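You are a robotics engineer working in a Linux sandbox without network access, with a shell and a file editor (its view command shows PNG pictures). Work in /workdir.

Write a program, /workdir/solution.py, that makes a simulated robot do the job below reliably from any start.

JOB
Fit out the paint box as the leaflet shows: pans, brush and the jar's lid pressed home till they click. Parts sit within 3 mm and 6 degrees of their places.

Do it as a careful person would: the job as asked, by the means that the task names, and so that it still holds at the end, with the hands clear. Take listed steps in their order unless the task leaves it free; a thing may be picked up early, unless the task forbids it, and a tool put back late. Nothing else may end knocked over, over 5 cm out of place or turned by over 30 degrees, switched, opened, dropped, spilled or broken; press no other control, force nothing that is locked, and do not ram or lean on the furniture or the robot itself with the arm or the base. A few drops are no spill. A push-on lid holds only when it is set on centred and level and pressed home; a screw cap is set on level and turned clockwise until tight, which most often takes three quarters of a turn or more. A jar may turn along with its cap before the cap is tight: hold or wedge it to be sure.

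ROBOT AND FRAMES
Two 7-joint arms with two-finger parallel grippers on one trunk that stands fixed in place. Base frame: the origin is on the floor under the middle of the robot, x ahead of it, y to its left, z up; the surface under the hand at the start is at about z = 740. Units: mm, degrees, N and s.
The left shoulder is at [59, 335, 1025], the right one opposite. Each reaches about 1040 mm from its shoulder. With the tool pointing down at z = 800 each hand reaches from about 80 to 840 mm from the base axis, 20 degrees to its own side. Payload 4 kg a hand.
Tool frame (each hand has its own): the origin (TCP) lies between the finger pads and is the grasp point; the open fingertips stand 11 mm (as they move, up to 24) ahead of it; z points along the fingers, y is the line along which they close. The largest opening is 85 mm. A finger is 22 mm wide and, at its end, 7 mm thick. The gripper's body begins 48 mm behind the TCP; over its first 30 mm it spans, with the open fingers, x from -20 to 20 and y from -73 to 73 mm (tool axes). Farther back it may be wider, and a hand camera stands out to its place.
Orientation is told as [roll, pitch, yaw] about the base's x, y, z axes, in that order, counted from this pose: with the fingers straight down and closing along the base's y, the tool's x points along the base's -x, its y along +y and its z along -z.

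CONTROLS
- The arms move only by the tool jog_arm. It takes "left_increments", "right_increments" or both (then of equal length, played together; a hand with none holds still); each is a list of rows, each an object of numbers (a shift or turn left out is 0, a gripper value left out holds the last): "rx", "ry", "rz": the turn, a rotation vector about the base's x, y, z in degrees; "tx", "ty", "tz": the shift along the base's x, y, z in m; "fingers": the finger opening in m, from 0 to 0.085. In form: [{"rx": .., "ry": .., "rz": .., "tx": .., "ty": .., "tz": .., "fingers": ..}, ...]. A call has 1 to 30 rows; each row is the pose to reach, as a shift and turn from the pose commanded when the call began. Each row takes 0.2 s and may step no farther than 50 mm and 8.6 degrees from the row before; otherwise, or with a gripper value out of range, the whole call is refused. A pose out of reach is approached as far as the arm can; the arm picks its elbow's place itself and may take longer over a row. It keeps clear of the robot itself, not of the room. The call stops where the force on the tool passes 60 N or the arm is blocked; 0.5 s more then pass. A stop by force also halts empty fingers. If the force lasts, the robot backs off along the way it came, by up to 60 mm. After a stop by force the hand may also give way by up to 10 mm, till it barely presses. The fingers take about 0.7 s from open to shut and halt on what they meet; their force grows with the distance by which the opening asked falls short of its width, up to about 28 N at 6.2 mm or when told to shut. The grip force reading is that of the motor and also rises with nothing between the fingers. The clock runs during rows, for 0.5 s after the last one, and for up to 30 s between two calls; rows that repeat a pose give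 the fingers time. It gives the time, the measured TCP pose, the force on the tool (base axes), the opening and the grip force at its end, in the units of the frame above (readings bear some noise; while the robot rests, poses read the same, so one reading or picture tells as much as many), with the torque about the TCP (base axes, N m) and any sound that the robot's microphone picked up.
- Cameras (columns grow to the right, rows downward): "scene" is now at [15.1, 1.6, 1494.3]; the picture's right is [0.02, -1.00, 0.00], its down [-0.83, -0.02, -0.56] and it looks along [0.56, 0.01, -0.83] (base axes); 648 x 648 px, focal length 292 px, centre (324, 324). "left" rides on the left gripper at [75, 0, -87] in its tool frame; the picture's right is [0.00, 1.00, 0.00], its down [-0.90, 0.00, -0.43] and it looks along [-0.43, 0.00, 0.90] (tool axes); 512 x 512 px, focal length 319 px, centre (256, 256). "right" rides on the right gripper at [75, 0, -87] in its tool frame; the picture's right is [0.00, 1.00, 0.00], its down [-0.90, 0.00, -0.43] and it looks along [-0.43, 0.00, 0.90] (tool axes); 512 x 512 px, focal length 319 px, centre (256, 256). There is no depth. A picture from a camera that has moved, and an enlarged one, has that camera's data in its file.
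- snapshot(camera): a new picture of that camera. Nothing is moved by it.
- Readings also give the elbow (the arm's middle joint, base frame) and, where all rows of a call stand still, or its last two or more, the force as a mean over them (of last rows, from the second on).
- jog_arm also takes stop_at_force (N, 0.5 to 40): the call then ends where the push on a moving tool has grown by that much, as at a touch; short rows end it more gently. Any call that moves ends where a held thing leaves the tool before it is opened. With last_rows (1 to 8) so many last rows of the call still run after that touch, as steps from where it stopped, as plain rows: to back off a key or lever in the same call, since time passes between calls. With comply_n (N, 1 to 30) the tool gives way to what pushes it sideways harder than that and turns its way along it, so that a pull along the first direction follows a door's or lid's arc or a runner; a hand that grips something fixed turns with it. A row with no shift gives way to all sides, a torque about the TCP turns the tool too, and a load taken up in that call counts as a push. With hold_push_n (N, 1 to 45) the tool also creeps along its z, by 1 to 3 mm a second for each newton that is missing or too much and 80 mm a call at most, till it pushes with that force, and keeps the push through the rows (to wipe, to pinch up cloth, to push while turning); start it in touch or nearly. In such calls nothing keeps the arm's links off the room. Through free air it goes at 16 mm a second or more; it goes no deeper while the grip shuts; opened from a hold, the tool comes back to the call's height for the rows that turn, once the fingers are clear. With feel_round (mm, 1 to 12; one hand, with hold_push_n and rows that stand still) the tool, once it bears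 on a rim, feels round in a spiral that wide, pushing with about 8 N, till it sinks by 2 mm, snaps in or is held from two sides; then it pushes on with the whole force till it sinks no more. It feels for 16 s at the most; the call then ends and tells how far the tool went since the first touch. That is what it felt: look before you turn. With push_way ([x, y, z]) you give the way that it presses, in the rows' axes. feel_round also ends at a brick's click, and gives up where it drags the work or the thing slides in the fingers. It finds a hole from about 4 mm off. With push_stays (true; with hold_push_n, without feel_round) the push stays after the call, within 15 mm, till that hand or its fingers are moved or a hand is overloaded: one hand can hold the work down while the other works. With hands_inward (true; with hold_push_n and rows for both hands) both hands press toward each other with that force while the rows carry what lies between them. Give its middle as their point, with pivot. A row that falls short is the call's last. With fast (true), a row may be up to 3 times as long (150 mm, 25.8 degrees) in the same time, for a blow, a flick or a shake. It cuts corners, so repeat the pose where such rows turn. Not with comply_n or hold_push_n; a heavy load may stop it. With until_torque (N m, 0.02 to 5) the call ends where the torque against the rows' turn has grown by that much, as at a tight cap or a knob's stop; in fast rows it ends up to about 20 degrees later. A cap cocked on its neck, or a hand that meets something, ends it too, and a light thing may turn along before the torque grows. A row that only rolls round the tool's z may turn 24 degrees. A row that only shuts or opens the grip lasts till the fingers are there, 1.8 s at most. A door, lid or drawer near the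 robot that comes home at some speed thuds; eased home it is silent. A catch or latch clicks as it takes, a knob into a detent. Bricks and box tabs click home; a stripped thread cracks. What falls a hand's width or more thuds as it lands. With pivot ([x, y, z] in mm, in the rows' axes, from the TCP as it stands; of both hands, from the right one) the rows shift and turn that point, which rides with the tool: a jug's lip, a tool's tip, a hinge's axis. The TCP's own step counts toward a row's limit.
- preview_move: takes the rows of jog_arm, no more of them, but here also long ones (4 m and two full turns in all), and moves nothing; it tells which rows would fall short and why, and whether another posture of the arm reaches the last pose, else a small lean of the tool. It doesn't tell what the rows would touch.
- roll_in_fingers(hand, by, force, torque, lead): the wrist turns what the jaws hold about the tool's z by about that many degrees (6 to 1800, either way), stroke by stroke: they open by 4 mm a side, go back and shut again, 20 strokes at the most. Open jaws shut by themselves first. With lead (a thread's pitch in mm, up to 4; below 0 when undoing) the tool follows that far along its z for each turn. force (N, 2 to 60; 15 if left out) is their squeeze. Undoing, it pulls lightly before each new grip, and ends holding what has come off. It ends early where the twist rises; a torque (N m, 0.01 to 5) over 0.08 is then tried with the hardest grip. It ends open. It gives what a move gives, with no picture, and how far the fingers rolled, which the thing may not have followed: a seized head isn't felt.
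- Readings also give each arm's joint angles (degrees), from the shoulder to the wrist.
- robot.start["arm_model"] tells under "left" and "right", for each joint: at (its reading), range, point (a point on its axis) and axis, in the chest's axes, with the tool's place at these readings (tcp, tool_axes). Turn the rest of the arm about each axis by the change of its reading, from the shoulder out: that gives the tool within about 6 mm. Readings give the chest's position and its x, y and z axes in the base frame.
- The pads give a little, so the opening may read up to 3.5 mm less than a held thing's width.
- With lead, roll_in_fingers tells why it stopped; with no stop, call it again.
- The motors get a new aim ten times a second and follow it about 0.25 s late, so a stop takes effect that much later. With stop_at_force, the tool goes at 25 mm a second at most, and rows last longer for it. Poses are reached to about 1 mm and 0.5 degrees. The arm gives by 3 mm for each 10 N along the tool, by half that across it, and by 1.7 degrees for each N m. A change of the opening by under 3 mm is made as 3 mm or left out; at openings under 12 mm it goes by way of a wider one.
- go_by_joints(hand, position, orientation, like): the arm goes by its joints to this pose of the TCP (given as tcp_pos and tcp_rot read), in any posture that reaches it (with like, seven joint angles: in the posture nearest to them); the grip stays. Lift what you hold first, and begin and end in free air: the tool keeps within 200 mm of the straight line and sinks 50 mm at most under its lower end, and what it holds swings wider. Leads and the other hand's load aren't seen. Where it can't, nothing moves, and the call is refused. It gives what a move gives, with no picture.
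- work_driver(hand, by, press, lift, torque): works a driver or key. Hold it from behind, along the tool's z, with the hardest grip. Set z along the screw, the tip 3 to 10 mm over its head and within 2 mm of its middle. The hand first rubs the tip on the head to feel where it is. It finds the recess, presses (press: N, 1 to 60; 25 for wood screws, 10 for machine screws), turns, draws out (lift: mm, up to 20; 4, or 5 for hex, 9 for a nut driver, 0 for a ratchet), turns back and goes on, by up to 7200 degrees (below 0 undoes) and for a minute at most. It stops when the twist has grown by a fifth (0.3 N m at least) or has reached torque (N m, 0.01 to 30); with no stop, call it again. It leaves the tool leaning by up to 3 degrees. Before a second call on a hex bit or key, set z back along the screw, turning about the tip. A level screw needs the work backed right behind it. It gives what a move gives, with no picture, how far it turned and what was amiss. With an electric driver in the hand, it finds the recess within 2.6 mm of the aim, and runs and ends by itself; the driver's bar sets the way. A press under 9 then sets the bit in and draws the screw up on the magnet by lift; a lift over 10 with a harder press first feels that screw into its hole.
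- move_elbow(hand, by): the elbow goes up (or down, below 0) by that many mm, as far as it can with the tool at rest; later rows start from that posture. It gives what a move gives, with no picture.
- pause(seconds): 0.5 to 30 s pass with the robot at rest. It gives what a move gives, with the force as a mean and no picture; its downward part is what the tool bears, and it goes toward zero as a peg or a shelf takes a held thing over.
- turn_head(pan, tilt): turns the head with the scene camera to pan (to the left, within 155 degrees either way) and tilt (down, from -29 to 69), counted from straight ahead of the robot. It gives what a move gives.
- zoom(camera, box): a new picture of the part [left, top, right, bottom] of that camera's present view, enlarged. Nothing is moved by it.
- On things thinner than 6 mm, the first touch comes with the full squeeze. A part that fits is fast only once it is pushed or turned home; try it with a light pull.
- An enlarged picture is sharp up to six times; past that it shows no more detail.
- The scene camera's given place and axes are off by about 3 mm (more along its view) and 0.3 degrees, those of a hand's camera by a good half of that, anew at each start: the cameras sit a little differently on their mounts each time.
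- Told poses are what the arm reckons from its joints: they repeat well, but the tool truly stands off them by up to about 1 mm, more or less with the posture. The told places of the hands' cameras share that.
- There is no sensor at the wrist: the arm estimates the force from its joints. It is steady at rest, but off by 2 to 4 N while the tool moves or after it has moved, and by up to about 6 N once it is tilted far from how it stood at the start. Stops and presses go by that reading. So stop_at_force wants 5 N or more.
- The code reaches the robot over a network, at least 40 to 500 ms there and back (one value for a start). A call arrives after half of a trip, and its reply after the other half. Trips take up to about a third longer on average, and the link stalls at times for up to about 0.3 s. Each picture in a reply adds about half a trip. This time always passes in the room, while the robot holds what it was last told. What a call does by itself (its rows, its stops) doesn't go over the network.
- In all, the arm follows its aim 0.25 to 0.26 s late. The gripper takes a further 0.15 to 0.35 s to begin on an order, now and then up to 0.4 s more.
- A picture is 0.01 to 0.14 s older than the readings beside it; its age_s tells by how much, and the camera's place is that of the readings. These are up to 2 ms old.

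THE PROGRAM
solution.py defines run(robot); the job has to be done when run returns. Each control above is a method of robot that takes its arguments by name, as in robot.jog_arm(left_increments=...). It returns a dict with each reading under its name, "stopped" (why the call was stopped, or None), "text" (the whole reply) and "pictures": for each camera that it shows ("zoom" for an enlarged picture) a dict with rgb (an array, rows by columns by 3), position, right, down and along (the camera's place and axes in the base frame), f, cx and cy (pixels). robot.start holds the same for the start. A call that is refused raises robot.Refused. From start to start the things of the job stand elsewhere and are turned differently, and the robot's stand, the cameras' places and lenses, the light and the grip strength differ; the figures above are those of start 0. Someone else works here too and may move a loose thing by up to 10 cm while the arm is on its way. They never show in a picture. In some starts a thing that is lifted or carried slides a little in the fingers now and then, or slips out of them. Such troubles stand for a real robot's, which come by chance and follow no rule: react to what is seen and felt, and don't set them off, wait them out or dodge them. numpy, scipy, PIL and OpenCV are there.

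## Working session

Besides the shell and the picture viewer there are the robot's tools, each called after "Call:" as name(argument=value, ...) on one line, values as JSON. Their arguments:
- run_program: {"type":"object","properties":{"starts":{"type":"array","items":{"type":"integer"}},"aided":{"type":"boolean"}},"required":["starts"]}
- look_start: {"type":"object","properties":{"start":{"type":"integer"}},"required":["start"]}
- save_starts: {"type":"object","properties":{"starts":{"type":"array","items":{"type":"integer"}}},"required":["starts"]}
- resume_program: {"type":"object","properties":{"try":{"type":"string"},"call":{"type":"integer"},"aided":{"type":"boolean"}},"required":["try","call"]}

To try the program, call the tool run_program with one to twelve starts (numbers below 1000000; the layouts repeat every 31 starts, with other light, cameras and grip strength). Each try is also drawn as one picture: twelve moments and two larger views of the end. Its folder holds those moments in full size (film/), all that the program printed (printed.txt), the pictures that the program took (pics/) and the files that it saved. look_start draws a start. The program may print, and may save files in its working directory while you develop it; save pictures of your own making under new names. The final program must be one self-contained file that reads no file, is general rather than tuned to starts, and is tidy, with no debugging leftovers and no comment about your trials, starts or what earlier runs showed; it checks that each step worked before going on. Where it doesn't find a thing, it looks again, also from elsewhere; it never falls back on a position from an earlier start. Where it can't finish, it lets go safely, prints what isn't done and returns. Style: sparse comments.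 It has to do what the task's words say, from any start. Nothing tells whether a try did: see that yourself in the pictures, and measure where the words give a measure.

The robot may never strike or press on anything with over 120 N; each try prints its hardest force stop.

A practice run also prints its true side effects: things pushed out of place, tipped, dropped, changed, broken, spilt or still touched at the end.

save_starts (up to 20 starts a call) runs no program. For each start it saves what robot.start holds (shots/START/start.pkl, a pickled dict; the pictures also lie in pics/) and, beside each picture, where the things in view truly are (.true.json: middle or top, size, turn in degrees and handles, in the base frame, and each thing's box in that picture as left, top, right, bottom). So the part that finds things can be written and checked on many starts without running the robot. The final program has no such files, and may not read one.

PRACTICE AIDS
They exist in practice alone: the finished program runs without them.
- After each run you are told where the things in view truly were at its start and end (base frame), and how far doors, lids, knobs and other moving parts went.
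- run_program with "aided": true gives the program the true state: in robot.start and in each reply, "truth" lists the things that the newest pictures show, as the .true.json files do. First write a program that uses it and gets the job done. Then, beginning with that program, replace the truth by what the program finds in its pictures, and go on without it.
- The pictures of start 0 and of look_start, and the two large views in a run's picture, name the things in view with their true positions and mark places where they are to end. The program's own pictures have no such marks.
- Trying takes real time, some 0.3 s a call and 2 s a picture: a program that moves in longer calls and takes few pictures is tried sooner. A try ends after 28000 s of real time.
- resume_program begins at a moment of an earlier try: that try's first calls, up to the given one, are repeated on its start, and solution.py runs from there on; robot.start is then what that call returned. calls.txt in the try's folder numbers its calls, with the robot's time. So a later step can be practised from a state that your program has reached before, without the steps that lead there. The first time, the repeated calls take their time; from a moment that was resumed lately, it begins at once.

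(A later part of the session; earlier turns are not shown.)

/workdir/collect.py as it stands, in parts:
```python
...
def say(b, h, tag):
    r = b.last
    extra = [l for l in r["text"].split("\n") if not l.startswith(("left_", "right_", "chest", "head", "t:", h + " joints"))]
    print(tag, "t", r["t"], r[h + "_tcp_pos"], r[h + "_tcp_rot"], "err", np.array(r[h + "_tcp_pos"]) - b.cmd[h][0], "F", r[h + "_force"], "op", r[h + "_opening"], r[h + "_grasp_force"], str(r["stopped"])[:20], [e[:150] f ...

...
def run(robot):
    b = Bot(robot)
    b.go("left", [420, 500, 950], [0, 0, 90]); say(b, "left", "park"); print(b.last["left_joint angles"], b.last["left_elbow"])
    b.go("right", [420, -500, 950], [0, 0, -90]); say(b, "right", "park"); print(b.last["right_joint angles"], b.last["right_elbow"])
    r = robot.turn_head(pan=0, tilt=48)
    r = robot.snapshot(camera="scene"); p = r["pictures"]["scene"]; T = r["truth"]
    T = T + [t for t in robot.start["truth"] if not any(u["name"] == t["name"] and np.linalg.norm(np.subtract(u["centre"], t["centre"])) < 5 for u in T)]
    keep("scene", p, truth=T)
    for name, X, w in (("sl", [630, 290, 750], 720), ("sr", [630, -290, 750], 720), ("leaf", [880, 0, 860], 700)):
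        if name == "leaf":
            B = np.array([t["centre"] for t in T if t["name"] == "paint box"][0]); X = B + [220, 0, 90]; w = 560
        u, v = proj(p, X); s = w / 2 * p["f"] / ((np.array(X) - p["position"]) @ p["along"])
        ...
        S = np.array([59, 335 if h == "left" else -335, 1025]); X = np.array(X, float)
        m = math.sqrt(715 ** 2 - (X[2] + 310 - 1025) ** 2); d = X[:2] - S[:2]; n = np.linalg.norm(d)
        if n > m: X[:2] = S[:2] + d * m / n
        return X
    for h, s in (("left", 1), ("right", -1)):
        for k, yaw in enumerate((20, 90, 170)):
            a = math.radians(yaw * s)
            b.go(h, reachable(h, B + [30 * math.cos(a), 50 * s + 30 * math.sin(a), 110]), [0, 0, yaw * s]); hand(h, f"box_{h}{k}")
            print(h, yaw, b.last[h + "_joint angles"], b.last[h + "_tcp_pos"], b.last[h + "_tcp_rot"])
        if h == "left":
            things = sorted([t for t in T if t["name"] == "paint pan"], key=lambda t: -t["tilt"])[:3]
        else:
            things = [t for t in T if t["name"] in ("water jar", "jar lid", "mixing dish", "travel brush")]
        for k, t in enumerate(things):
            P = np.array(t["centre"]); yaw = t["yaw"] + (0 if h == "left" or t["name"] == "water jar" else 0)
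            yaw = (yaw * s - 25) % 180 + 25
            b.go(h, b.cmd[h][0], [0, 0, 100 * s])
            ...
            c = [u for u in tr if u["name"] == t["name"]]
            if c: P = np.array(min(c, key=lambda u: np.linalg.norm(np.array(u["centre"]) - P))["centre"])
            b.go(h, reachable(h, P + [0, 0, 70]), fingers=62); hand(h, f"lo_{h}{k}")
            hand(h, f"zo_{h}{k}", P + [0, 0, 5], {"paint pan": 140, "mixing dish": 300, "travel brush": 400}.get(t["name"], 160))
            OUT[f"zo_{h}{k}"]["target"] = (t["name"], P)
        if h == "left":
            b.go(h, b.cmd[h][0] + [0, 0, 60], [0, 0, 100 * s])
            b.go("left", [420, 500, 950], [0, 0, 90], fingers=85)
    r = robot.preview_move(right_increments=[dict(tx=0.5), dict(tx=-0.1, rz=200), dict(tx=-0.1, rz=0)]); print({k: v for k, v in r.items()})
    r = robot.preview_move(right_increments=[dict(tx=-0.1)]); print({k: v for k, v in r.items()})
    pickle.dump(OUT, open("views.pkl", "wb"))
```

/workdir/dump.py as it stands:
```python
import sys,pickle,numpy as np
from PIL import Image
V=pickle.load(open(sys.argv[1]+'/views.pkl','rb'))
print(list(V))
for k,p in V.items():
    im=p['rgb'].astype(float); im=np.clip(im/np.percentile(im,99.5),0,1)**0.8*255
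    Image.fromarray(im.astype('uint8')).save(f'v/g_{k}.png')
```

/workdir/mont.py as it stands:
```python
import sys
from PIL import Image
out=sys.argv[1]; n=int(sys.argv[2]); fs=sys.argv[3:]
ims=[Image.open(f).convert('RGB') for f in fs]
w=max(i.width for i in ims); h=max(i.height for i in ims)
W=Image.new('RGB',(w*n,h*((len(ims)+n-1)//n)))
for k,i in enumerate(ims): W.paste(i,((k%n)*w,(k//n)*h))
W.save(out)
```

Call:
run_program(starts=[4], aided=true)

```text
start 4: the program ran to its end; ended at 89 s after 65 calls; force stops 0; side effects: none; picture: runs/011_start4/film.png
truly, at the start (base frame, mm): mixing dish middle [728.0, -286.0, 754.0], turned -59.0 degrees; water jar middle [645.0, -150.0, 765.0], turned 19.0 degrees; paint pan middle [628.0, 261.0, 753.0], turned -96.0 degrees; paint pan middle [698.0, 262.0, 753.0], turned 18.0 degrees; paint pan middle [576.0, 312.0, 753.0], turned -116.0 degrees; paint pan middle [755.0, 401.0, 753.0], turned -115.0 degrees; paint pan middle [475.0, 306.0, 753.0], turned -135.0 degrees; paint pan middle [477.0, 381.0, 753.0], turned 23.0 degrees; paint pan middle [752.0, 288.0, 753.0], turned -157.0 degrees; paint pan middle [507.0, 99.0, 753.0], turned 170.0 degrees; jar lid middle [632.0, -309.0, 752.0], turned 63.0 degrees; travel brush middle [537.0, -200.0, 758.0], turned -90.0 degrees; paint parts board middle [623.0, 60.0, 749.0], turned -90.0 degrees; paint box middle [643.0, 60.0, 753.0], turned -90.0 degrees; paint box leaflet middle [901.0, 21.0, 873.0], turned -90.0 degrees
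truly, at the end (base frame, mm): mixing dish middle [728.0, -286.0, 754.0], turned -59.0 degrees; water jar middle [645.0, -150.0, 765.0], turned 19.0 degrees; paint pan middle [628.0, 261.0, 753.0], turned -96.0 degrees; paint pan middle [698.0, 262.0, 753.0], turned 18.0 degrees; paint pan middle [576.0, 312.0, 753.0], turned -116.0 degrees; paint pan middle [755.0, 401.0, 753.0], turned -115.0 degrees; paint pan middle [475.0, 306.0, 753.0], turned -135.0 degrees; paint pan middle [477.0, 381.0, 753.0], turned 23.0 degrees; paint pan middle [752.0, 288.0, 753.0], turned -157.0 degrees; paint pan middle [507.0, 99.0, 753.0], turned 170.0 degrees; jar lid middle [632.0, -309.0, 752.0], turned 63.0 degrees; travel brush middle [537.0, -200.0, 758.0], turned -90.0 degrees; paint parts board middle [623.0, 60.0, 749.0], turned -90.0 degrees; paint box middle [643.0, 60.0, 753.0], turned -90.0 degrees; teal stitched napkin middle [586.0, 652.0, 741.0], its own corners [[718.0, 531.0, 741.0], [709.0, 775.0, 742.0], [462.0, 768.0, 741.0], [471.0, 524.0, 743.0]], 100% lying open; paint box leaflet middle [901.0, 21.0, 873.0], turned -90.0 degrees
w is in reach', 'every row is in reach': '', 'truth': [{'name': 'mixing dish', 'centre': [728.0, -286.0, 754.0], 'size': [120.0, 48.0, 16.0], 'yaw': -59.0, 'tilt': 0, 'foot_top_z': [746.0, 762.0]}, {'name': 'water jar', 'centre': [645.0, -150.0, 765.0], 'size': [42.0, 42.0, 39.0], 'yaw': 19.0, 'tilt': 0, 'foot_top_z': [746.0, 785.0]}, {'name': 'paint pan', 'centre': [628.0, 261.0, 753.0], 'size': [28.0, 45.0, 14.0], 'yaw': -96.0, 'tilt': 0, 'foot_top_z': [746.0, 760.0]}, {'name': 'paint pan', 'centre': [698.0, 262.0, 753.0], 'size': [28.0, 45.0, 14.0], 'yaw': 18.0, 'tilt': 0, 'foot_top_z': [746.0, 760.0]}, {'name': 'paint pan', 'centre':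 [576.0, 312.0, 753.0], 'size': [28.0, 45.0, 14.0], 'yaw': -116.0, 'tilt': 0, 'foot_top_z': [746.0, 760.0]}, {'name': 'paint pan', 'centre': [755.0, 401.0, 753.0], 'size': [28.0, 45.0, 14.0], 'yaw': -115.0, 'tilt': 0, 'foot_top_z': [746.0, 760.0]}, {'name': 'paint pan', 'centre': [475.0, 306.0, 753.0], 'size': [28.0, 45.0, 14.0], 'yaw': -135.0, 'tilt': 0, 'foot_top_z': [746.0, 760.0]}, {'name': 'paint pan', 'centre': [477.0, 381.0, 753.0], 'size': [28.0, 45.0, 14.0], 'yaw': 23.0, 'tilt': 0, 'foot_top_z': [746.0, 760.0]}, {'name': 'paint pan', 'centre': [752.0, 288.0, 753.0], 'size': [28.0, 45.0, 14.0], 'yaw': -157.0, 'tilt': 0, 'foot_top_z': [746.0, 760.0]}, {'name': 'paint pan', 'centre': [507.0, 99.0, 753.0], 'size': [28.0, 45.0, 14.0], 'yaw': 170.0, 'tilt': 0, 'foot_top_z': [746.0, 760.0]}, {'name': 'jar lid', 'centre': [632.0, -309.0, 752.0], 'size': [36.0, 36.0, 13.0], 'yaw': 63.0, 'tilt': 0, 'foot_top_z': [746.0, 759.0]}, {'name': 'travel brush', 'centre': [537.0, -200.0, 758.0], 'size': [160.0, 7.0, 7.0], 'yaw': -90.0, 'tilt': 15, 'foot_top_z': [754.0, 763.0]}, {'name': 'paint parts board', 'centre': [623.0, 60.0, 749.0], 'size': [760.0, 320.0, 18.0], 'yaw': -90.0, 'tilt': 0, 'foot_top_z': [740.0, 758.0]}, {'name': 'paint box', 'centre': [643.0, 60.0, 753.0], 'size': [276.0, 144.0, 14.0], 'yaw': -90.0, 'tilt': 0, 'foot_top_z': [746.0, 760.0]}, {'name': 'teal stitched napkin', 'centre': [586.0, 652.0, 741.0], 'corners': [[462.0, 768.0, 741.0], [471.0, 524.0, 743.0], [718.0, 531.0, 741.0], [709.0, 775.0, 742.0]], 'top_z': 743.0, 'own_corners': [[718.0, 531.0, 741.0], [709.0, 775.0, 742.0], [462.0, 768.0, 741.0], [471.0, 524.0, 743.0]], 'lies_open': 1.0}, {'name': 'paint box leaflet', 'centre': [901.0, 21.0, 873.0], 'size': [420.0, 193.0, 265.0], 'yaw': -90.0, 'tilt':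 0, 'foot_top_z': [740.0, 1005.0]}], 'pictures': {}}
```

```bash
cd /workdir; python3 dump.py runs/011_start4 >/dev/null; python3 mont.py v/a.png 3 v/g_{leaf,sl,sr}.png; cut -c1-700 runs/011_start4/printed.txt | tail -8 | cut -c1-650
```

```text
left 20 [6.7, 59.8, -35.1, 50.4, 30.7, 77.3, 126.2] [671.0, 119.8, 862.5] [0.2, 0.2, 20.1]
left 90 [8.7, 52.4, -21.0, 61.6, 17.6, 69.1, 61.7] [643.3, 140.0, 862.7] [0.2, 0.0, 89.9]
left 170 [20.1, 47.6, -2.1, 68.1, 1.6, 64.3, -12.2] [613.4, 114.8, 863.2] [0.1, 0.0, 170.0]
right 20 [22.2, 67.0, -28.1, 30.1, 26.0, 86.0, 123.7] [671.3, -1.1, 864.0] [0.0, -0.2, -20.3]
right 90 [22.2, 59.0, -17.2, 45.8, 15.2, 77.0, 55.2] [643.4, -20.4, 864.2] [0.0, -0.1, -90.0]
right 170 [30.5, 55.4, -1.2, 51.5, 0.8, 73.2, -21.5] [612.9, 4.1, 862.5] [-0.1, -0.2, -170.1]
{'stopped': None, 'text': 'right hand would fall short: row 1, 2, 3 (row 1: joint 4 at its end (1 is at the shoulder); short by 261.0 mm and 0.0 degrees; another posture of the arm reaches the last pose)', 'right hand would fall short': 'row 1, 2, 3 (row 1: joint 4 at its end (1 is at the shoulder); short by 261.0 mm and 0.0 degrees; another posture of the arm reaches the last pose)', 'truth': [{'name': 'mixing dish', 'centre': [728.0, -286.0, 754.0], 'size': [120.0, 48.0, 16.0], 'yaw': -59.0, 'tilt': 0, 'foot_top_z': [746.0, 762.0]}, {'name': 'water jar', 'centre': [645.0, -150.0, 765.0], 'size': [42.0, 42.0, 39.0], 'yaw': 19.0, 'tilt': 0, '
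{'stopped': None, 'text': 'every row is in reach', 'every row is in reach': '', 'truth': [{'name': 'mixing dish', 'centre': [728.0, -286.0, 754.0], 'size': [120.0, 48.0, 16.0], 'yaw': -59.0, 'tilt': 0, 'foot_top_z': [746.0, 762.0]}, {'name': 'water jar', 'centre': [645.0, -150.0, 765.0], 'size': [42.0, 42.0, 39.0], 'yaw': 19.0, 'tilt': 0, 'foot_top_z': [746.0, 785.0]}, {'name': 'paint pan', 'centre': [628.0, 261.0, 753.0], 'size': [28.0, 45.0, 14.0], 'yaw': -96.0, 'tilt': 0, 'foot_top_z': [746.0, 760.0]}, {'name': 'paint pan', 'centre': [698.0, 262.0, 753.0], 'size': [28.0, 45.0, 14.0], 'yaw': 18.0, 'tilt': 0, 'foot_top_z': [746.0, 760.0]}, {
```

View /workdir/v/a.png

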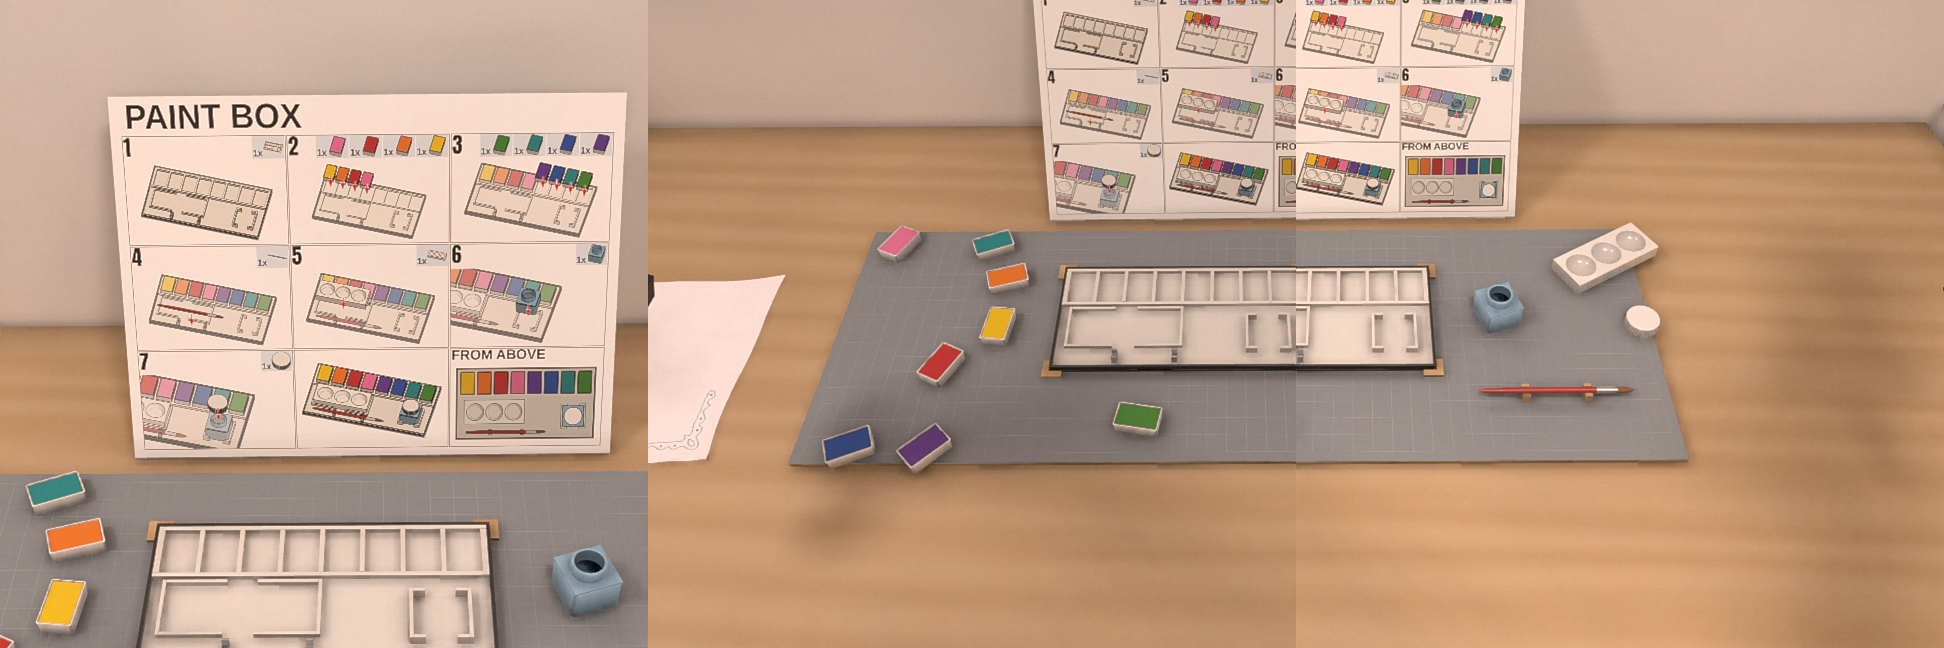

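```bash
cd /workdir; python3 - <<'E'
import re
s=open('collect.py').read()
s='\n'.join(l for l in s.split('\n') if 'preview_move' not in l and not l.strip().startswith('print(h, yaw'))
s=s.replace('; say(b, "left", "park"); print(b.last["left_joint angles"], b.last["left_elbow"])','').replace('; say(b, "right", "park"); print(b.last["right_joint angles"], b.last["right_elbow"])','')
open('solution.py','w').write(s)
E
cp solution.py collect.py
```

```text
(no output)
```

Call:
run_program(starts=[7,9,13,14,21,25,26,28,30], aided=true)

```text
start 7: the program ran to its end; ended at 67 s after 63 calls; force stops 0; side effects: none; picture: runs/012_start7/film.png
truly, at the start (base frame, mm): mixing dish middle [775.0, -270.0, 754.0], turned -110.0 degrees; water jar middle [702.0, -140.0, 765.0], turned 125.0 degrees; paint pan middle [710.0, 254.0, 753.0], turned 163.0 degrees; paint pan middle [806.0, 156.0, 753.0], turned -78.0 degrees; paint pan middle [515.0, 346.0, 753.0], turned -49.0 degrees; paint pan middle [769.0, 362.0, 753.0], turned -143.0 degrees; paint pan middle [714.0, 452.0, 751.0], turned -22.0 degrees; paint pan middle [656.0, 450.0, 751.0], turned -101.0 degrees; paint pan middle [838.0, 384.0, 752.0], turned -143.0 degrees; paint pan middle [544.0, 199.0, 753.0], turned 116.0 degrees; jar lid middle [632.0, -293.0, 752.0], turned 140.0 degrees; travel brush middle [587.0, -200.0, 758.0], turned -90.0 degrees; paint parts board middle [673.0, 60.0, 749.0], turned -90.0 degrees; paint box middle [693.0, 60.0, 753.0], turned -90.0 degrees; teal stitched napkin middle [636.0, 652.0, 741.0], its own corners [[768.0, 530.0, 741.0], [759.0, 774.0, 742.0], [513.0, 768.0, 741.0], [521.0, 524.0, 743.0]], 100% lying open
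truly, at the end (base frame, mm): mixing dish middle [775.0, -270.0, 754.0], turned -110.0 degrees; water jar middle [702.0, -140.0, 765.0], turned 125.0 degrees; paint pan middle [710.0, 254.0, 753.0], turned 163.0 degrees; paint pan middle [806.0, 156.0, 753.0], turned -78.0 degrees; paint pan middle [515.0, 346.0, 753.0], turned -49.0 degrees; paint pan middle [769.0, 362.0, 753.0], turned -143.0 degrees; paint pan middle [714.0, 452.0, 751.0], turned -22.0 degrees; paint pan middle [656.0, 450.0, 751.0], turned -101.0 degrees; paint pan middle [838.0, 384.0, 752.0], turned -143.0 degrees; paint pan middle [544.0, 199.0, 753.0], turned 116.0 degrees; jar lid middle [632.0, -293.0, 752.0], turned 140.0 degrees; travel brush middle [587.0, -200.0, 758.0], turned -90.0 degrees; paint parts board middle [673.0, 60.0, 749.0], turned -90.0 degrees; paint box middle [693.0, 60.0, 753.0], turned -90.0 degrees; paint box leaflet middle [943.0, 60.0, 873.0], turned -90.0 degrees

start 9: the program ran to its end; ended at 74 s after 63 calls; force stops 0; side effects: none; picture: runs/012_start9/film.png
truly, at the start (base frame, mm): mixing dish middle [797.0, -249.0, 753.0], turned 132.0 degrees; water jar middle [619.0, -120.0, 765.0], turned 104.0 degrees; paint pan middle [672.0, 269.0, 753.0], turned -102.0 degrees; paint pan middle [733.0, 256.0, 753.0], turned 94.0 degrees; paint pan middle [586.0, 455.0, 751.0], turned 134.0 degrees; paint pan middle [797.0, 368.0, 751.0], turned 80.0 degrees; paint pan middle [485.0, 325.0, 753.0], turned -147.0 degrees; paint pan middle [527.0, 161.0, 753.0], turned -43.0 degrees; paint pan middle [774.0, 448.0, 752.0], turned 135.0 degrees; paint pan middle [519.0, 89.0, 753.0], turned 15.0 degrees; jar lid middle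 [699.0, -289.0, 752.0], turned -81.0 degrees; travel brush middle [537.0, -200.0, 758.0], turned -90.0 degrees; paint parts board middle [623.0, 60.0, 749.0], turned -90.0 degrees; paint box middle [643.0, 60.0, 753.0], turned -90.0 degrees
truly, at the end (base frame, mm): water jar middle [619.0, -120.0, 765.0], turned 104.0 degrees; paint pan middle [672.0, 269.0, 753.0], turned -102.0 degrees; paint pan middle [733.0, 256.0, 753.0], turned 94.0 degrees; paint pan middle [586.0, 455.0, 751.0], turned 134.0 degrees; paint pan middle [797.0, 368.0, 751.0], turned 80.0 degrees; paint pan middle [485.0, 325.0, 753.0], turned -147.0 degrees; paint pan middle [527.0, 161.0, 753.0], turned -43.0 degrees; paint pan middle [774.0, 448.0, 752.0], turned 135.0 degrees; paint pan middle [519.0, 89.0, 753.0], turned 15.0 degrees; jar lid middle [699.0, -289.0, 752.0], turned -81.0 degrees; travel brush middle [537.0, -200.0, 758.0], turned -90.0 degrees; paint parts board middle [623.0, 60.0, 749.0], turned -90.0 degrees; paint box middle [643.0, 60.0, 753.0], turned -90.0 degrees; teal stitched napkin middle [586.0, 652.0, 741.0], its own corners [[718.0, 530.0, 741.0], [709.0, 774.0, 742.0], [463.0, 768.0, 741.0], [471.0, 524.0, 743.0]], 100% lying open; paint box leaflet middle [893.0, 60.0, 873.0], turned -90.0 degrees

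start 13: the program ran to its end; ended at 79 s after 63 calls; force stops 0; side effects: none; picture: runs/012_start13/film.png
truly, at the start (base frame, mm): mixing dish middle [697.0, -466.0, 754.0], turned 79.0 degrees; water jar middle [632.0, -327.0, 765.0], turned -63.0 degrees; paint pan middle [612.0, 60.0, 753.0], turned -113.0 degrees; paint pan middle [756.0, 4.0, 753.0], turned 39.0 degrees; paint pan middle [484.0, 137.0, 753.0], turned 154.0 degrees; paint pan middle [782.0, 114.0, 753.0], turned 160.0 degrees; paint pan middle [471.0, 242.0, 753.0], turned 170.0 degrees; paint pan middle [468.0, -44.0, 753.0], turned 111.0 degrees; paint pan middle [752.0, 242.0, 753.0], turned 66.0 degrees; paint pan middle [688.0, 226.0, 753.0], turned -3.0 degrees; jar lid middle [624.0, -474.0, 752.0], turned -94.0 degrees; travel brush middle [537.0, -400.0, 758.0], turned -90.0 degrees; paint parts board middle [623.0, -140.0, 749.0], turned -90.0 degrees; paint box middle [643.0, -140.0, 753.0], turned -90.0 degrees
truly, at the end (base frame, mm): mixing dish middle [697.0, -466.0, 754.0], turned 79.0 degrees; water jar middle [632.0, -327.0, 765.0], turned -63.0 degrees; paint pan middle [612.0, 60.0, 753.0], turned -113.0 degrees; paint pan middle [756.0, 4.0, 753.0], turned 39.0 degrees; paint pan middle [484.0, 137.0, 753.0], turned 154.0 degrees; paint pan middle [782.0, 114.0, 753.0], turned 160.0 degrees; paint pan middle [471.0, 242.0, 753.0], turned 170.0 degrees; paint pan middle [468.0, -44.0, 753.0], turned 111.0 degrees; paint pan middle [752.0, 242.0, 753.0], turned 66.0 degrees; paint pan middle [688.0, 226.0, 753.0], turned -3.0 degrees; jar lid middle [597.0, -387.0, 752.0], turned -91.0 degrees; travel brush middle [537.0, -400.0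, 758.0], turned -90.0 degrees; teal stitched napkin middle [586.0, 452.0, 741.0], its own corners [[718.0, 331.0, 741.0], [709.0, 575.0, 742.0], [462.0, 568.0, 741.0], [471.0, 324.0, 743.0]], 100% lying open; paint parts board middle [623.0, -140.0, 749.0], turned -90.0 degrees; paint box middle [643.0, -140.0, 753.0], turned -90.0 degrees; paint box leaflet middle [902.0, -140.0, 873.0], turned -90.0 degrees

start 14: the program ran to its end; ended at 90 s after 63 calls; force stops 0; side effects: none; picture: runs/012_start14/film.png
truly, at the start (base frame, mm): mixing dish middle [730.0, -367.0, 754.0], turned 129.0 degrees; water jar middle [628.0, -255.0, 765.0], turned -80.0 degrees; paint pan middle [646.0, 156.0, 753.0], turned -80.0 degrees; paint pan middle [756.0, 71.0, 753.0], turned 32.0 degrees; paint pan middle [465.0, 150.0, 753.0], turned -54.0 degrees; paint pan middle [741.0, 354.0, 751.0], turned 63.0 degrees; paint pan middle [560.0, 234.0, 753.0], turned 118.0 degrees; paint pan middle [657.0, 247.0, 753.0], turned -57.0 degrees; paint pan middle [776.0, 266.0, 753.0], turned -88.0 degrees; paint pan middle [638.0, 354.0, 751.0], turned -176.0 degrees; jar lid middle [592.0, -361.0, 752.0], turned -162.0 degrees; travel brush middle [537.0, -300.0, 758.0], turned -90.0 degrees; paint parts board middle [623.0, -40.0, 749.0], turned -90.0 degrees; paint box middle [643.0, -40.0, 753.0], turned -90.0 degrees
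truly, at the end (base frame, mm): mixing dish middle [730.0, -367.0, 754.0], turned 129.0 degrees; water jar middle [628.0, -255.0, 765.0], turned -80.0 degrees; paint pan middle [646.0, 156.0, 753.0], turned -80.0 degrees; paint pan middle [756.0, 71.0, 753.0], turned 32.0 degrees; paint pan middle [465.0, 150.0, 753.0], turned -54.0 degrees; paint pan middle [741.0, 354.0, 751.0], turned 63.0 degrees; paint pan middle [560.0, 234.0, 753.0], turned 118.0 degrees; paint pan middle [657.0, 247.0, 753.0], turned -57.0 degrees; paint pan middle [776.0, 266.0, 753.0], turned -88.0 degrees; paint pan middle [638.0, 354.0, 751.0], turned -176.0 degrees; jar lid middle [592.0, -361.0, 752.0], turned -162.0 degrees; travel brush middle [537.0, -300.0, 758.0], turned -90.0 degrees; teal stitched napkin middle [586.0, 552.0, 741.0], its own corners [[718.0, 431.0, 741.0], [709.0, 675.0, 742.0], [462.0, 668.0, 741.0], [471.0, 424.0, 743.0]], 100% lying open; paint parts board middle [623.0, -40.0, 749.0], turned -90.0 degrees; paint box middle [643.0, -40.0, 753.0], turned -90.0 degrees; paint box leaflet middle [893.0, -40.0, 873.0], turned -90.0 degrees

start 21: the program ran to its end; ended at 69 s after 63 calls; force stops 0; side effects: none; picture: runs/012_start21/film.png
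truly, at the start (base frame, mm): mixing dish middle [798.0, -250.0, 752.0], turned 76.0 degrees; water jar middle [614.0, -119.0, 765.0], turned -11.0 degrees; paint pan middle [634.0, 245.0, 753.0], turned 43.0 degrees; paint pan middle [765.0, 167.0, 753.0], turned -168.0 degrees; paint pan middle [524.0, 169.0, 753.0], turned -42.0 degrees; paint pan middle [790.0, 352.0, 752.0], turned -101.0 degrees; paint pan middle [502.0, 233.0, 753.0], turned 121.0 degrees; paint pan middle [486.0, 453.0, 751.0], turned 110.0 degrees; paint pan middle [768.0, 434.0, 753.0], turned 55.0 degrees; paint pan middle [541.0, 365.0, 753.0], turned 84.0 degrees; jar lid middle [644.0, -302.0, 752.0], turned -97.0 degrees; travel brush middle [537.0, -200.0, 758.0], turned -90.0 degrees; paint parts board middle [623.0, 60.0, 749.0], turned -90.0 degrees; paint box middle [643.0, 60.0, 753.0], turned -90.0 degrees
truly, at the end (base frame, mm): mixing dish middle [798.0, -250.0, 752.0], turned 76.0 degrees; water jar middle [614.0, -119.0, 765.0], turned -11.0 degrees; paint pan middle [634.0, 245.0, 753.0], turned 43.0 degrees; paint pan middle [765.0, 167.0, 753.0], turned -168.0 degrees; paint pan middle [524.0, 169.0, 753.0], turned -42.0 degrees; paint pan middle [858.0, 315.0, 747.0], turned -111.0 degrees; paint pan middle [502.0, 233.0, 753.0], turned 121.0 degrees; paint pan middle [486.0, 453.0, 751.0], turned 110.0 degrees; paint pan middle [768.0, 434.0, 753.0], turned 55.0 degrees; paint pan middle [541.0, 365.0, 753.0], turned 84.0 degrees; jar lid middle [644.0, -302.0, 752.0], turned -97.0 degrees; travel brush middle [537.0, -200.0, 758.0], turned -90.0 degrees; paint parts board middle [623.0, 60.0, 749.0], turned -90.0 degrees; paint box middle [643.0, 60.0,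 753.0], turned -90.0 degrees; teal stitched napkin middle [586.0, 652.0, 741.0], its own corners [[718.0, 531.0, 741.0], [709.0, 775.0, 742.0], [462.0, 768.0, 741.0], [471.0, 524.0, 743.0]], 100% lying open; paint box leaflet middle [893.0, 60.0, 873.0], turned -90.0 degrees

start 25: the program ran to its end; ended at 89 s after 63 calls; force stops 0; side effects: none; picture: runs/012_start25/film.png
truly, at the start (base frame, mm): mixing dish middle [768.0, -245.0, 754.0], turned -94.0 degrees; water jar middle [659.0, -205.0, 765.0], turned -138.0 degrees; paint pan middle [674.0, 198.0, 753.0], turned 47.0 degrees; paint pan middle [768.0, 211.0, 753.0], turned -96.0 degrees; paint pan middle [537.0, 329.0, 753.0], turned -50.0 degrees; paint pan middle [773.0, 360.0, 753.0], turned 137.0 degrees; paint pan middle [533.0, 444.0, 747.0], turned 79.0 degrees; paint pan middle [690.0, 422.0, 747.0], turned 168.0 degrees; paint pan middle [850.0, 341.0, 750.0], turned 11.0 degrees; paint pan middle [541.0, 392.0, 753.0], turned 115.0 degrees; jar lid middle [695.0, -317.0, 752.0], turned -43.0 degrees; travel brush middle [587.0, -250.0, 758.0], turned -90.0 degrees; teal stitched napkin middle [636.0, 602.0, 741.0], its own corners [[768.0, 480.0, 741.0], [759.0, 724.0, 742.0], [513.0, 718.0, 741.0], [521.0, 474.0, 743.0]], 100% lying open; paint parts board middle [673.0, 10.0, 749.0], turned -90.0 degrees; paint box middle [693.0, 10.0, 753.0], turned -90.0 degrees
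truly, at the end (base frame, mm): mixing dish middle [768.0, -245.0, 754.0], turned -94.0 degrees; water jar middle [659.0, -205.0, 765.0], turned -138.0 degrees; paint pan middle [674.0, 198.0, 753.0], turned 47.0 degrees; paint pan middle [768.0, 211.0, 753.0], turned -96.0 degrees; paint pan middle [537.0, 329.0, 753.0], turned -50.0 degrees; paint pan middle [773.0, 360.0, 753.0], turned 137.0 degrees; paint pan middle [533.0, 444.0, 747.0], turned 79.0 degrees; paint pan middle [690.0, 422.0, 747.0], turned 168.0 degrees; paint pan middle [850.0, 341.0, 750.0], turned 11.0 degrees; paint pan middle [541.0, 392.0, 753.0], turned 115.0 degrees; jar lid middle [695.0, -317.0, 752.0], turned -43.0 degrees; travel brush middle [587.0, -250.0, 758.0], turned -90.0 degrees; paint parts board middle [673.0, 10.0, 749.0], turned -90.0 degrees; paint box middle [693.0, 10.0, 753.0], turned -90.0 degrees; paint box leaflet middle [946.0, 24.0, 873.0], turned -90.0 degrees

start 26: the program ran to its end; ended at 92 s after 63 calls; force stops 0; side effects: none; picture: runs/012_start26/film.png
truly, at the start (base frame, mm): mixing dish middle [735.0, -297.0, 754.0], turned 13.0 degrees; water jar middle [688.0, -175.0, 765.0], turned -86.0 degrees; paint pan middle [702.0, 222.0, 753.0], turned 70.0 degrees; paint pan middle [803.0, 139.0, 753.0], turned -76.0 degrees; paint pan middle [580.0, 125.0, 753.0], turned 160.0 degrees; paint pan middle [814.0, 404.0, 751.0], turned 50.0 degrees; paint pan middle [564.0, 276.0, 753.0], turned 126.0 degrees; paint pan middle [536.0, 376.0, 753.0], turned 14.0 degrees; paint pan middle [768.0, 273.0, 753.0], turned -83.0 degrees; paint pan middle [660.0, 347.0, 753.0], turned 99.0 degrees; jar lid middle [697.0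, -384.0, 750.0], turned -168.0 degrees; travel brush middle [587.0, -250.0, 758.0], turned -90.0 degrees; paint parts board middle [673.0, 10.0, 749.0], turned -90.0 degrees; paint box middle [693.0, 10.0, 753.0], turned -90.0 degrees; teal stitched napkin middle [636.0, 602.0, 741.0], its own corners [[768.0, 481.0, 741.0], [759.0, 725.0, 742.0], [512.0, 718.0, 741.0], [521.0, 475.0, 743.0]], 100% lying open
truly, at the end (base frame, mm): mixing dish middle [735.0, -297.0, 754.0], turned 13.0 degrees; water jar middle [688.0, -175.0, 765.0], turned -86.0 degrees; paint pan middle [702.0, 222.0, 753.0], turned 70.0 degrees; paint pan middle [803.0, 139.0, 753.0], turned -76.0 degrees; paint pan middle [580.0, 125.0, 753.0], turned 160.0 degrees; paint pan middle [814.0, 404.0, 751.0], turned 50.0 degrees; paint pan middle [564.0, 276.0, 753.0], turned 126.0 degrees; paint pan middle [536.0, 376.0, 753.0], turned 14.0 degrees; paint pan middle [768.0, 273.0, 753.0], turned -83.0 degrees; paint pan middle [660.0, 347.0, 753.0], turned 99.0 degrees; jar lid middle [697.0, -384.0, 750.0], turned -168.0 degrees; travel brush middle [587.0, -250.0, 758.0], turned -90.0 degrees; paint parts board middle [673.0, 10.0, 749.0], turned -90.0 degrees; paint box middle [693.0, 10.0, 753.0], turned -90.0 degrees; teal stitched napkin middle [636.0, 602.0, 741.0], its own corners [[768.0, 481.0, 741.0], [759.0, 725.0, 742.0], [512.0, 718.0, 741.0], [521.0, 475.0, 743.0]], 100% lying open; paint box leaflet middle [943.0, 10.0, 873.0], turned -90.0 degrees

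start 28: the program ran to its end; ended at 94 s after 63 calls; force stops 0; side effects: none; picture: runs/012_start28/film.png
truly, at the start (base frame, mm): mixing dish middle [589.0, -308.0, 754.0], turned -87.0 degrees; water jar middle [628.0, -155.0, 765.0], turned -80.0 degrees; paint pan middle [628.0, 261.0, 753.0], turned -96.0 degrees; paint pan middle [755.0, 224.0, 753.0], turned 82.0 degrees; paint pan middle [713.0, 401.0, 753.0], turned 99.0 degrees; paint pan middle [753.0, 344.0, 753.0], turned -54.0 degrees; paint pan middle [621.0, 340.0, 753.0], turned -178.0 degrees; paint pan middle [526.0, 480.0, 747.0], turned 151.0 degrees; paint pan middle [789.0, 417.0, 752.0], turned -144.0 degrees; paint pan middle [481.0, 149.0, 753.0], turned 9.0 degrees; jar lid middle [684.0, -324.0, 751.0], turned -93.0 degrees; travel brush middle [537.0, -200.0, 758.0], turned -90.0 degrees; paint parts board middle [623.0, 60.0, 749.0], turned -90.0 degrees; paint box middle [643.0, 60.0, 753.0], turned -90.0 degrees; paint box leaflet middle [896.0, 46.0, 873.0], turned -91.0 degrees
truly, at the end (base frame, mm): mixing dish middle [589.0, -308.0, 754.0], turned -87.0 degrees; water jar middle [628.0, -155.0, 765.0], turned -80.0 degrees; paint pan middle [628.0, 261.0, 753.0], turned -96.0 degrees; paint pan middle [755.0, 224.0, 753.0], turned 82.0 degrees; paint pan middle [713.0, 401.0, 753.0], turned 99.0 degrees; paint pan middle [753.0, 344.0, 753.0], turned -54.0 degrees; paint pan middle [621.0, 340.0, 753.0], turned -178.0 degrees; paint pan middle [526.0, 480.0, 747.0], turned 151.0 degrees; paint pan middle [789.0, 417.0, 752.0], turned -144.0 degrees; paint pan middle [481.0, 149.0, 753.0], turned 9.0 degrees; travel brush middle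 [537.0, -200.0, 758.0], turned -90.0 degrees; paint parts board middle [623.0, 60.0, 749.0], turned -90.0 degrees; paint box middle [643.0, 60.0, 753.0], turned -90.0 degrees; teal stitched napkin middle [586.0, 652.0, 741.0], its own corners [[718.0, 531.0, 741.0], [709.0, 775.0, 742.0], [462.0, 768.0, 741.0], [471.0, 524.0, 743.0]], 100% lying open; paint box leaflet middle [896.0, 46.0, 873.0], turned -91.0 degrees

start 30: the program ran to its end; ended at 81 s after 63 calls; force stops 0; side effects: none; picture: runs/012_start30/film.png
truly, at the start (base frame, mm): mixing dish middle [580.0, -526.0, 748.0], turned 9.0 degrees; water jar middle [628.0, -305.0, 765.0], turned -80.0 degrees; paint pan middle [628.0, 111.0, 753.0], turned -96.0 degrees; paint pan middle [756.0, 51.0, 753.0], turned -172.0 degrees; paint pan middle [670.0, 342.0, 747.0], turned 140.0 degrees; paint pan middle [744.0, 279.0, 753.0], turned -47.0 degrees; paint pan middle [704.0, 155.0, 753.0], turned -53.0 degrees; paint pan middle [529.0, 120.0, 753.0], turned 110.0 degrees; paint pan middle [779.0, 195.0, 753.0], turned -38.0 degrees; paint pan middle [495.0, -65.0, 753.0], turned 38.0 degrees; jar lid middle [591.0, -411.0, 752.0], turned 118.0 degrees; travel brush middle [537.0, -350.0, 758.0], turned -90.0 degrees; paint parts board middle [623.0, -90.0, 749.0], turned -90.0 degrees; paint box middle [643.0, -90.0, 753.0], turned -90.0 degrees; teal stitched napkin middle [586.0, 502.0, 741.0], its own corners [[718.0, 381.0, 741.0], [709.0, 625.0, 742.0], [462.0, 618.0, 741.0], [471.0, 374.0, 743.0]], 100% lying open
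truly, at the end (base frame, mm): mixing dish middle [580.0, -526.0, 748.0], turned 9.0 degrees; water jar middle [628.0, -305.0, 765.0], turned -80.0 degrees; paint pan middle [628.0, 111.0, 753.0], turned -96.0 degrees; paint pan middle [756.0, 51.0, 753.0], turned -172.0 degrees; paint pan middle [670.0, 342.0, 747.0], turned 140.0 degrees; paint pan middle [744.0, 279.0, 753.0], turned -47.0 degrees; paint pan middle [704.0, 155.0, 753.0], turned -53.0 degrees; paint pan middle [529.0, 120.0, 753.0], turned 110.0 degrees; paint pan middle [779.0, 195.0, 753.0], turned -38.0 degrees; paint pan middle [495.0, -65.0, 753.0], turned 38.0 degrees; jar lid middle [591.0, -411.0, 752.0], turned 118.0 degrees; travel brush middle [537.0, -350.0, 758.0], turned -90.0 degrees; teal stitched napkin middle [586.0, 502.0, 741.0], its own corners [[718.0, 381.0, 741.0], [709.0, 625.0, 742.0], [462.0, 618.0, 741.0], [471.0, 374.0, 743.0]], 100% lying open; paint parts board middle [623.0, -90.0, 749.0], turned -90.0 degrees; paint box middle [643.0, -90.0, 753.0], turned -90.0 degrees; paint box leaflet middle [893.0, -90.0, 873.0], turned -90.0 degrees
```

```bash
cd /workdir; ls runs; df -h . | tail -1
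```

```text
002_start1
004_start6
005_start0
006_start0
007_start0
008_start0
009_start0
010_start4
011_start4
012_start13
012_start14
012_start21
012_start25
012_start26
012_start28
012_start30
012_start7
012_start9
/dev/vda        252G  2.0G   80G   3% /
```

```bash
cd /workdir; cat > data.py <<'E'
import pickle,glob,numpy as np
from PIL import Image
RUNS=['runs/011_start4']+sorted(glob.glob('runs/012_start*'),key=lambda s:int(s.split('start')[1]))
def load(r): return pickle.load(open(r+'/views.pkl','rb'))
def sheet(ims,n,out,size=None):
    ims=[Image.fromarray(np.clip(i,0,255).astype('uint8')) for i in ims]
    if size: ims=[i.resize((size,size*i.height//i.width),Image.LANCZOS) for i in ims]
    w=max(i.width for i in ims); h=max(i.height for i in ims)
    W=Image.new('RGB',(w*n,h*((len(ims)+n-1)//n)))
    for k,i in enumerate(ims): W.paste(i,((k%n)*w,(k//n)*h))
    W.save(out)
E
python3 -c "
from data import *
ims=[]
for r in [RUNS[i] for i in (1,2,4,6,7)]:
    V=load(r); ims+=[V[k]['rgb'] for k in ('hi_left0','zo_left0','zo_right0','zo_right1','zo_right2','zo_right3')]
sheet(ims,6,'v/a.png',300)"
```

```text
(no output)
```

View /workdir/v/a.png

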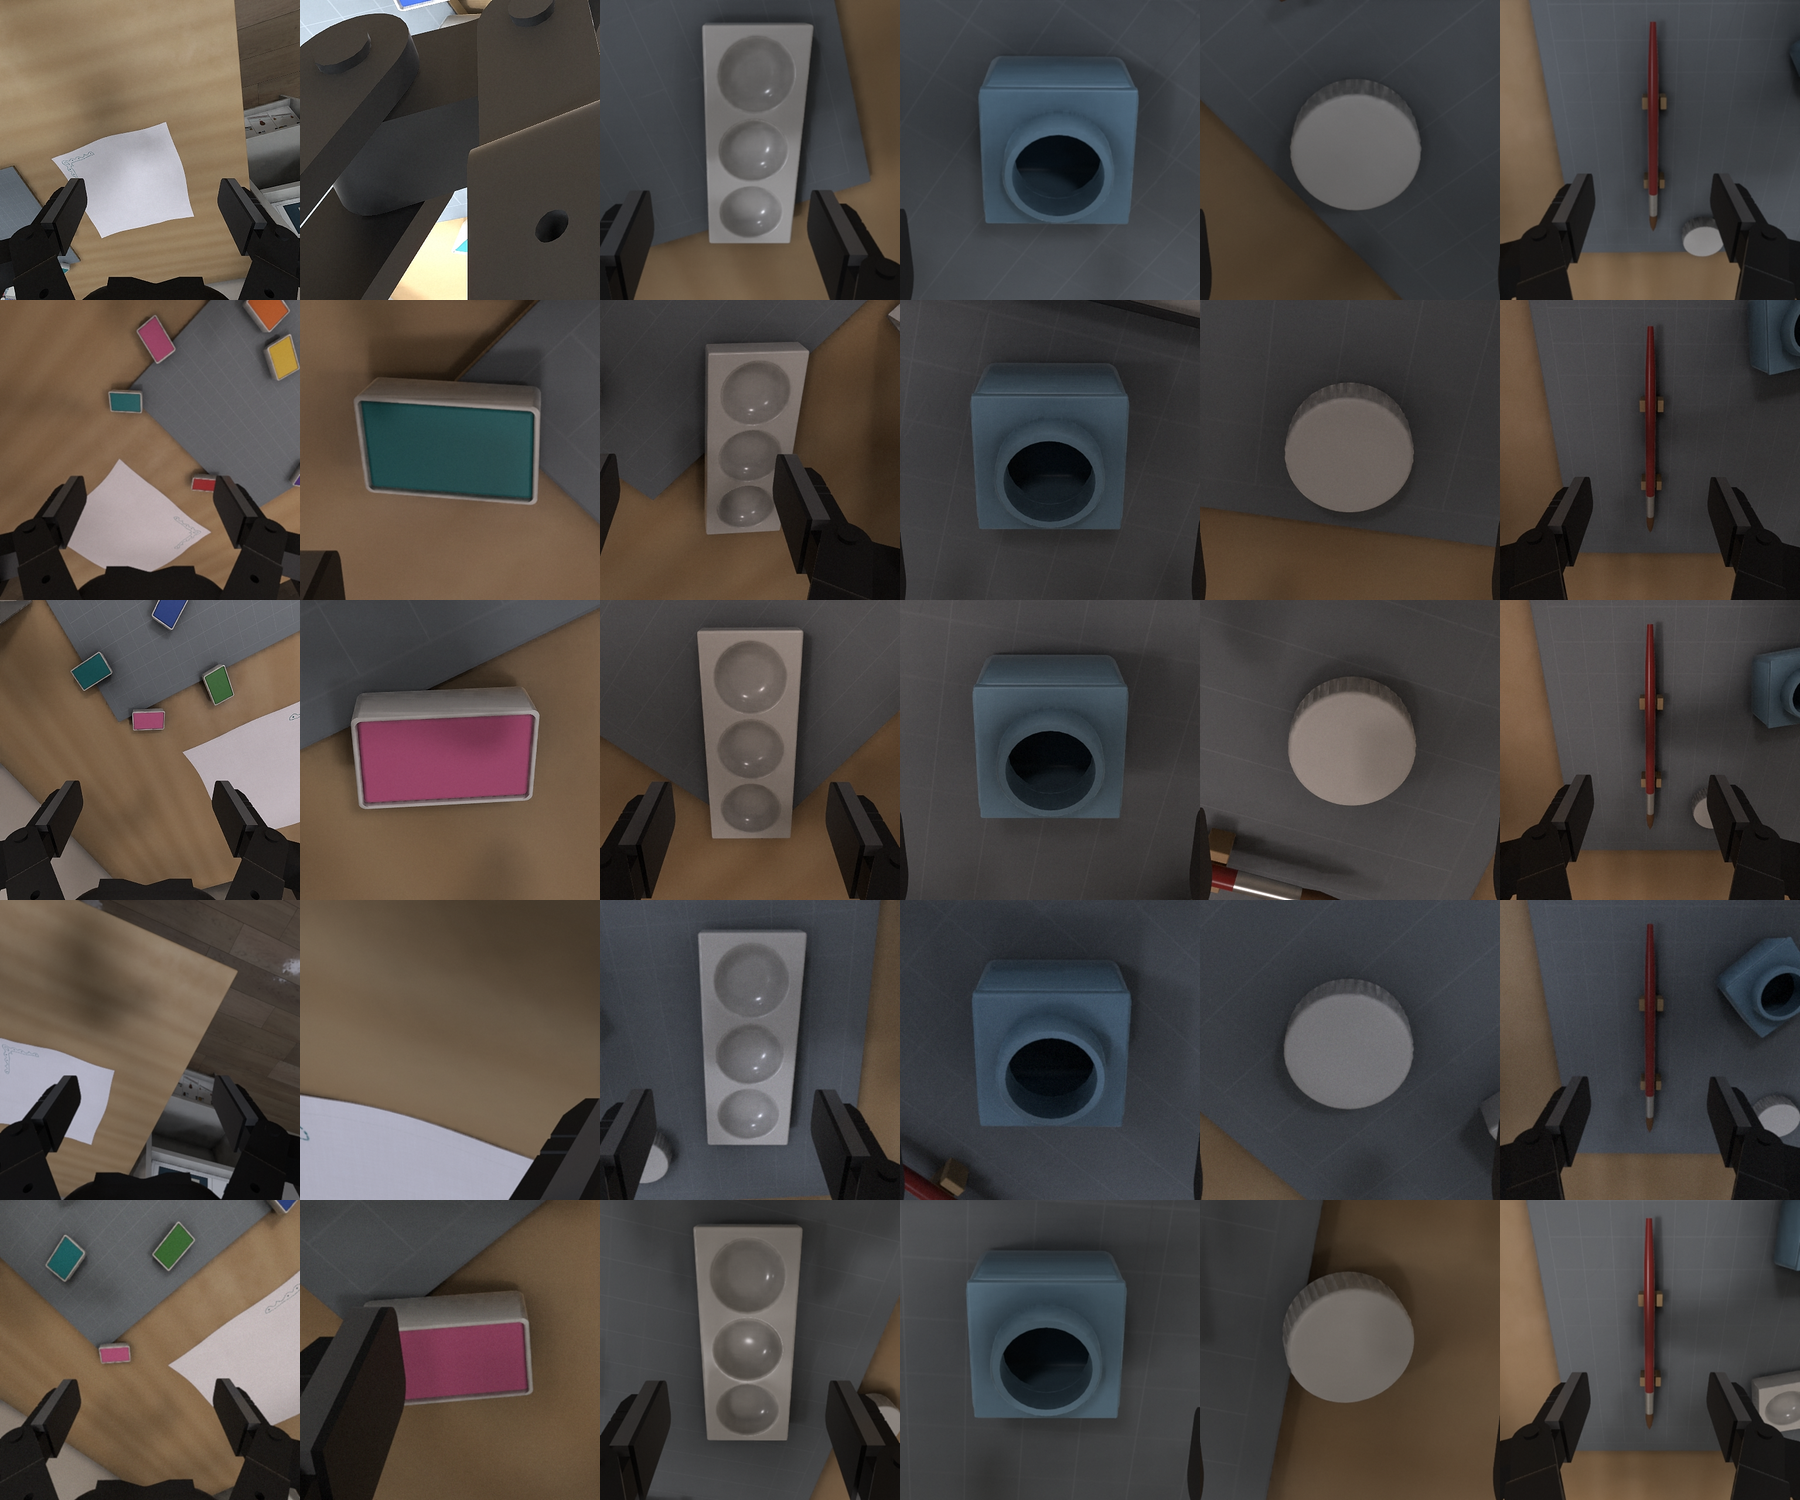

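```bash
cd /workdir; python3 -c "
from data import *
for r in RUNS:
    V=load(r); print(r[-7:],[(k[4:],[round(x) for x in V[k]['tcp']],[round(x) for x in V[k]['rot']]) for k in ('box_left0','box_left1','box_left2','hi_left0')]) if r[-2:] in ('t7','25','13') else 0
# colour stats
for r in RUNS:
    V=load(r); out=[]
    B=np.array([t['centre'] for t in V['scene']['truth'] if t['name']=='paint box'][0])
    for k in ('leaf','box_left1','box_right1'):
        p=V[k]; X=B+[-15,62 if k!='box_right1' else -35,-3]; v=X-p['position']; u=int(p['cx']+p['f']*v@p['right']/(v@p['along'])); w=int(p['cy']+p['f']*v@p['down']/(v@p['along']))
        out.append(np.median(p['rgb'][max(w-4,0):w+4,u-4:u+4].reshape(-1,3),0))
    print(r[-7:],out)
" 2>&1 | cut -c1-250
```

```text
_start7 [('left0', [488, 415, 929], [0, 0, 74]), ('left1', [486, 415, 930], [0, 0, 74]), ('left2', [485, 416, 930], [0, 0, 74]), ('eft0', [477, 751, 993], [0, 0, -17])]
start13 [('left0', [638, -57, 863], [0, 0, 20]), ('left1', [638, -57, 863], [0, 0, 90]), ('left2', [613, -85, 863], [0, 0, 170]), ('eft0', [736, 243, 928], [0, 0, 66])]
start25 [('left0', [478, 412, 931], [0, 0, 75]), ('left1', [477, 413, 932], [0, 0, 75]), ('left2', [476, 413, 931], [-1, 0, 76]), ('eft0', [354, 740, 996], [-1, 0, 20])]
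_start4 [array([159. , 136.5, 121. ]), array([164., 153., 145.]), array([141., 143., 141.])]
_start7 [array([163., 159., 157.]), array([144., 123.,  97.]), array([179., 178., 178.])]
_start9 [array([141., 133., 128.]), array([165., 156., 150.]), array([134., 125., 120.])]
start13 [array([151., 158., 163.]), array([157., 157., 160.]), array([187. , 189. , 196.5])]
start14 [array([138.5, 133. , 127. ]), array([149., 143., 141.]), array([172., 157., 149.])]
start21 [array([154., 154., 154.]), array([151., 146., 144.]), array([164., 162., 163.])]
start25 [array([136., 137., 140.]), array([80., 69., 55.]), array([143., 142., 145.])]
start26 [array([147. , 140. , 136.5]), array([144., 139., 133.]), array([159., 153., 146.])]
start28 [array([143., 136., 133.]), array([151., 145., 142.]), array([155., 150., 146.])]
start30 [array([149., 146., 140.]), array([161., 151., 142.]), array([134., 132., 128.])]
```

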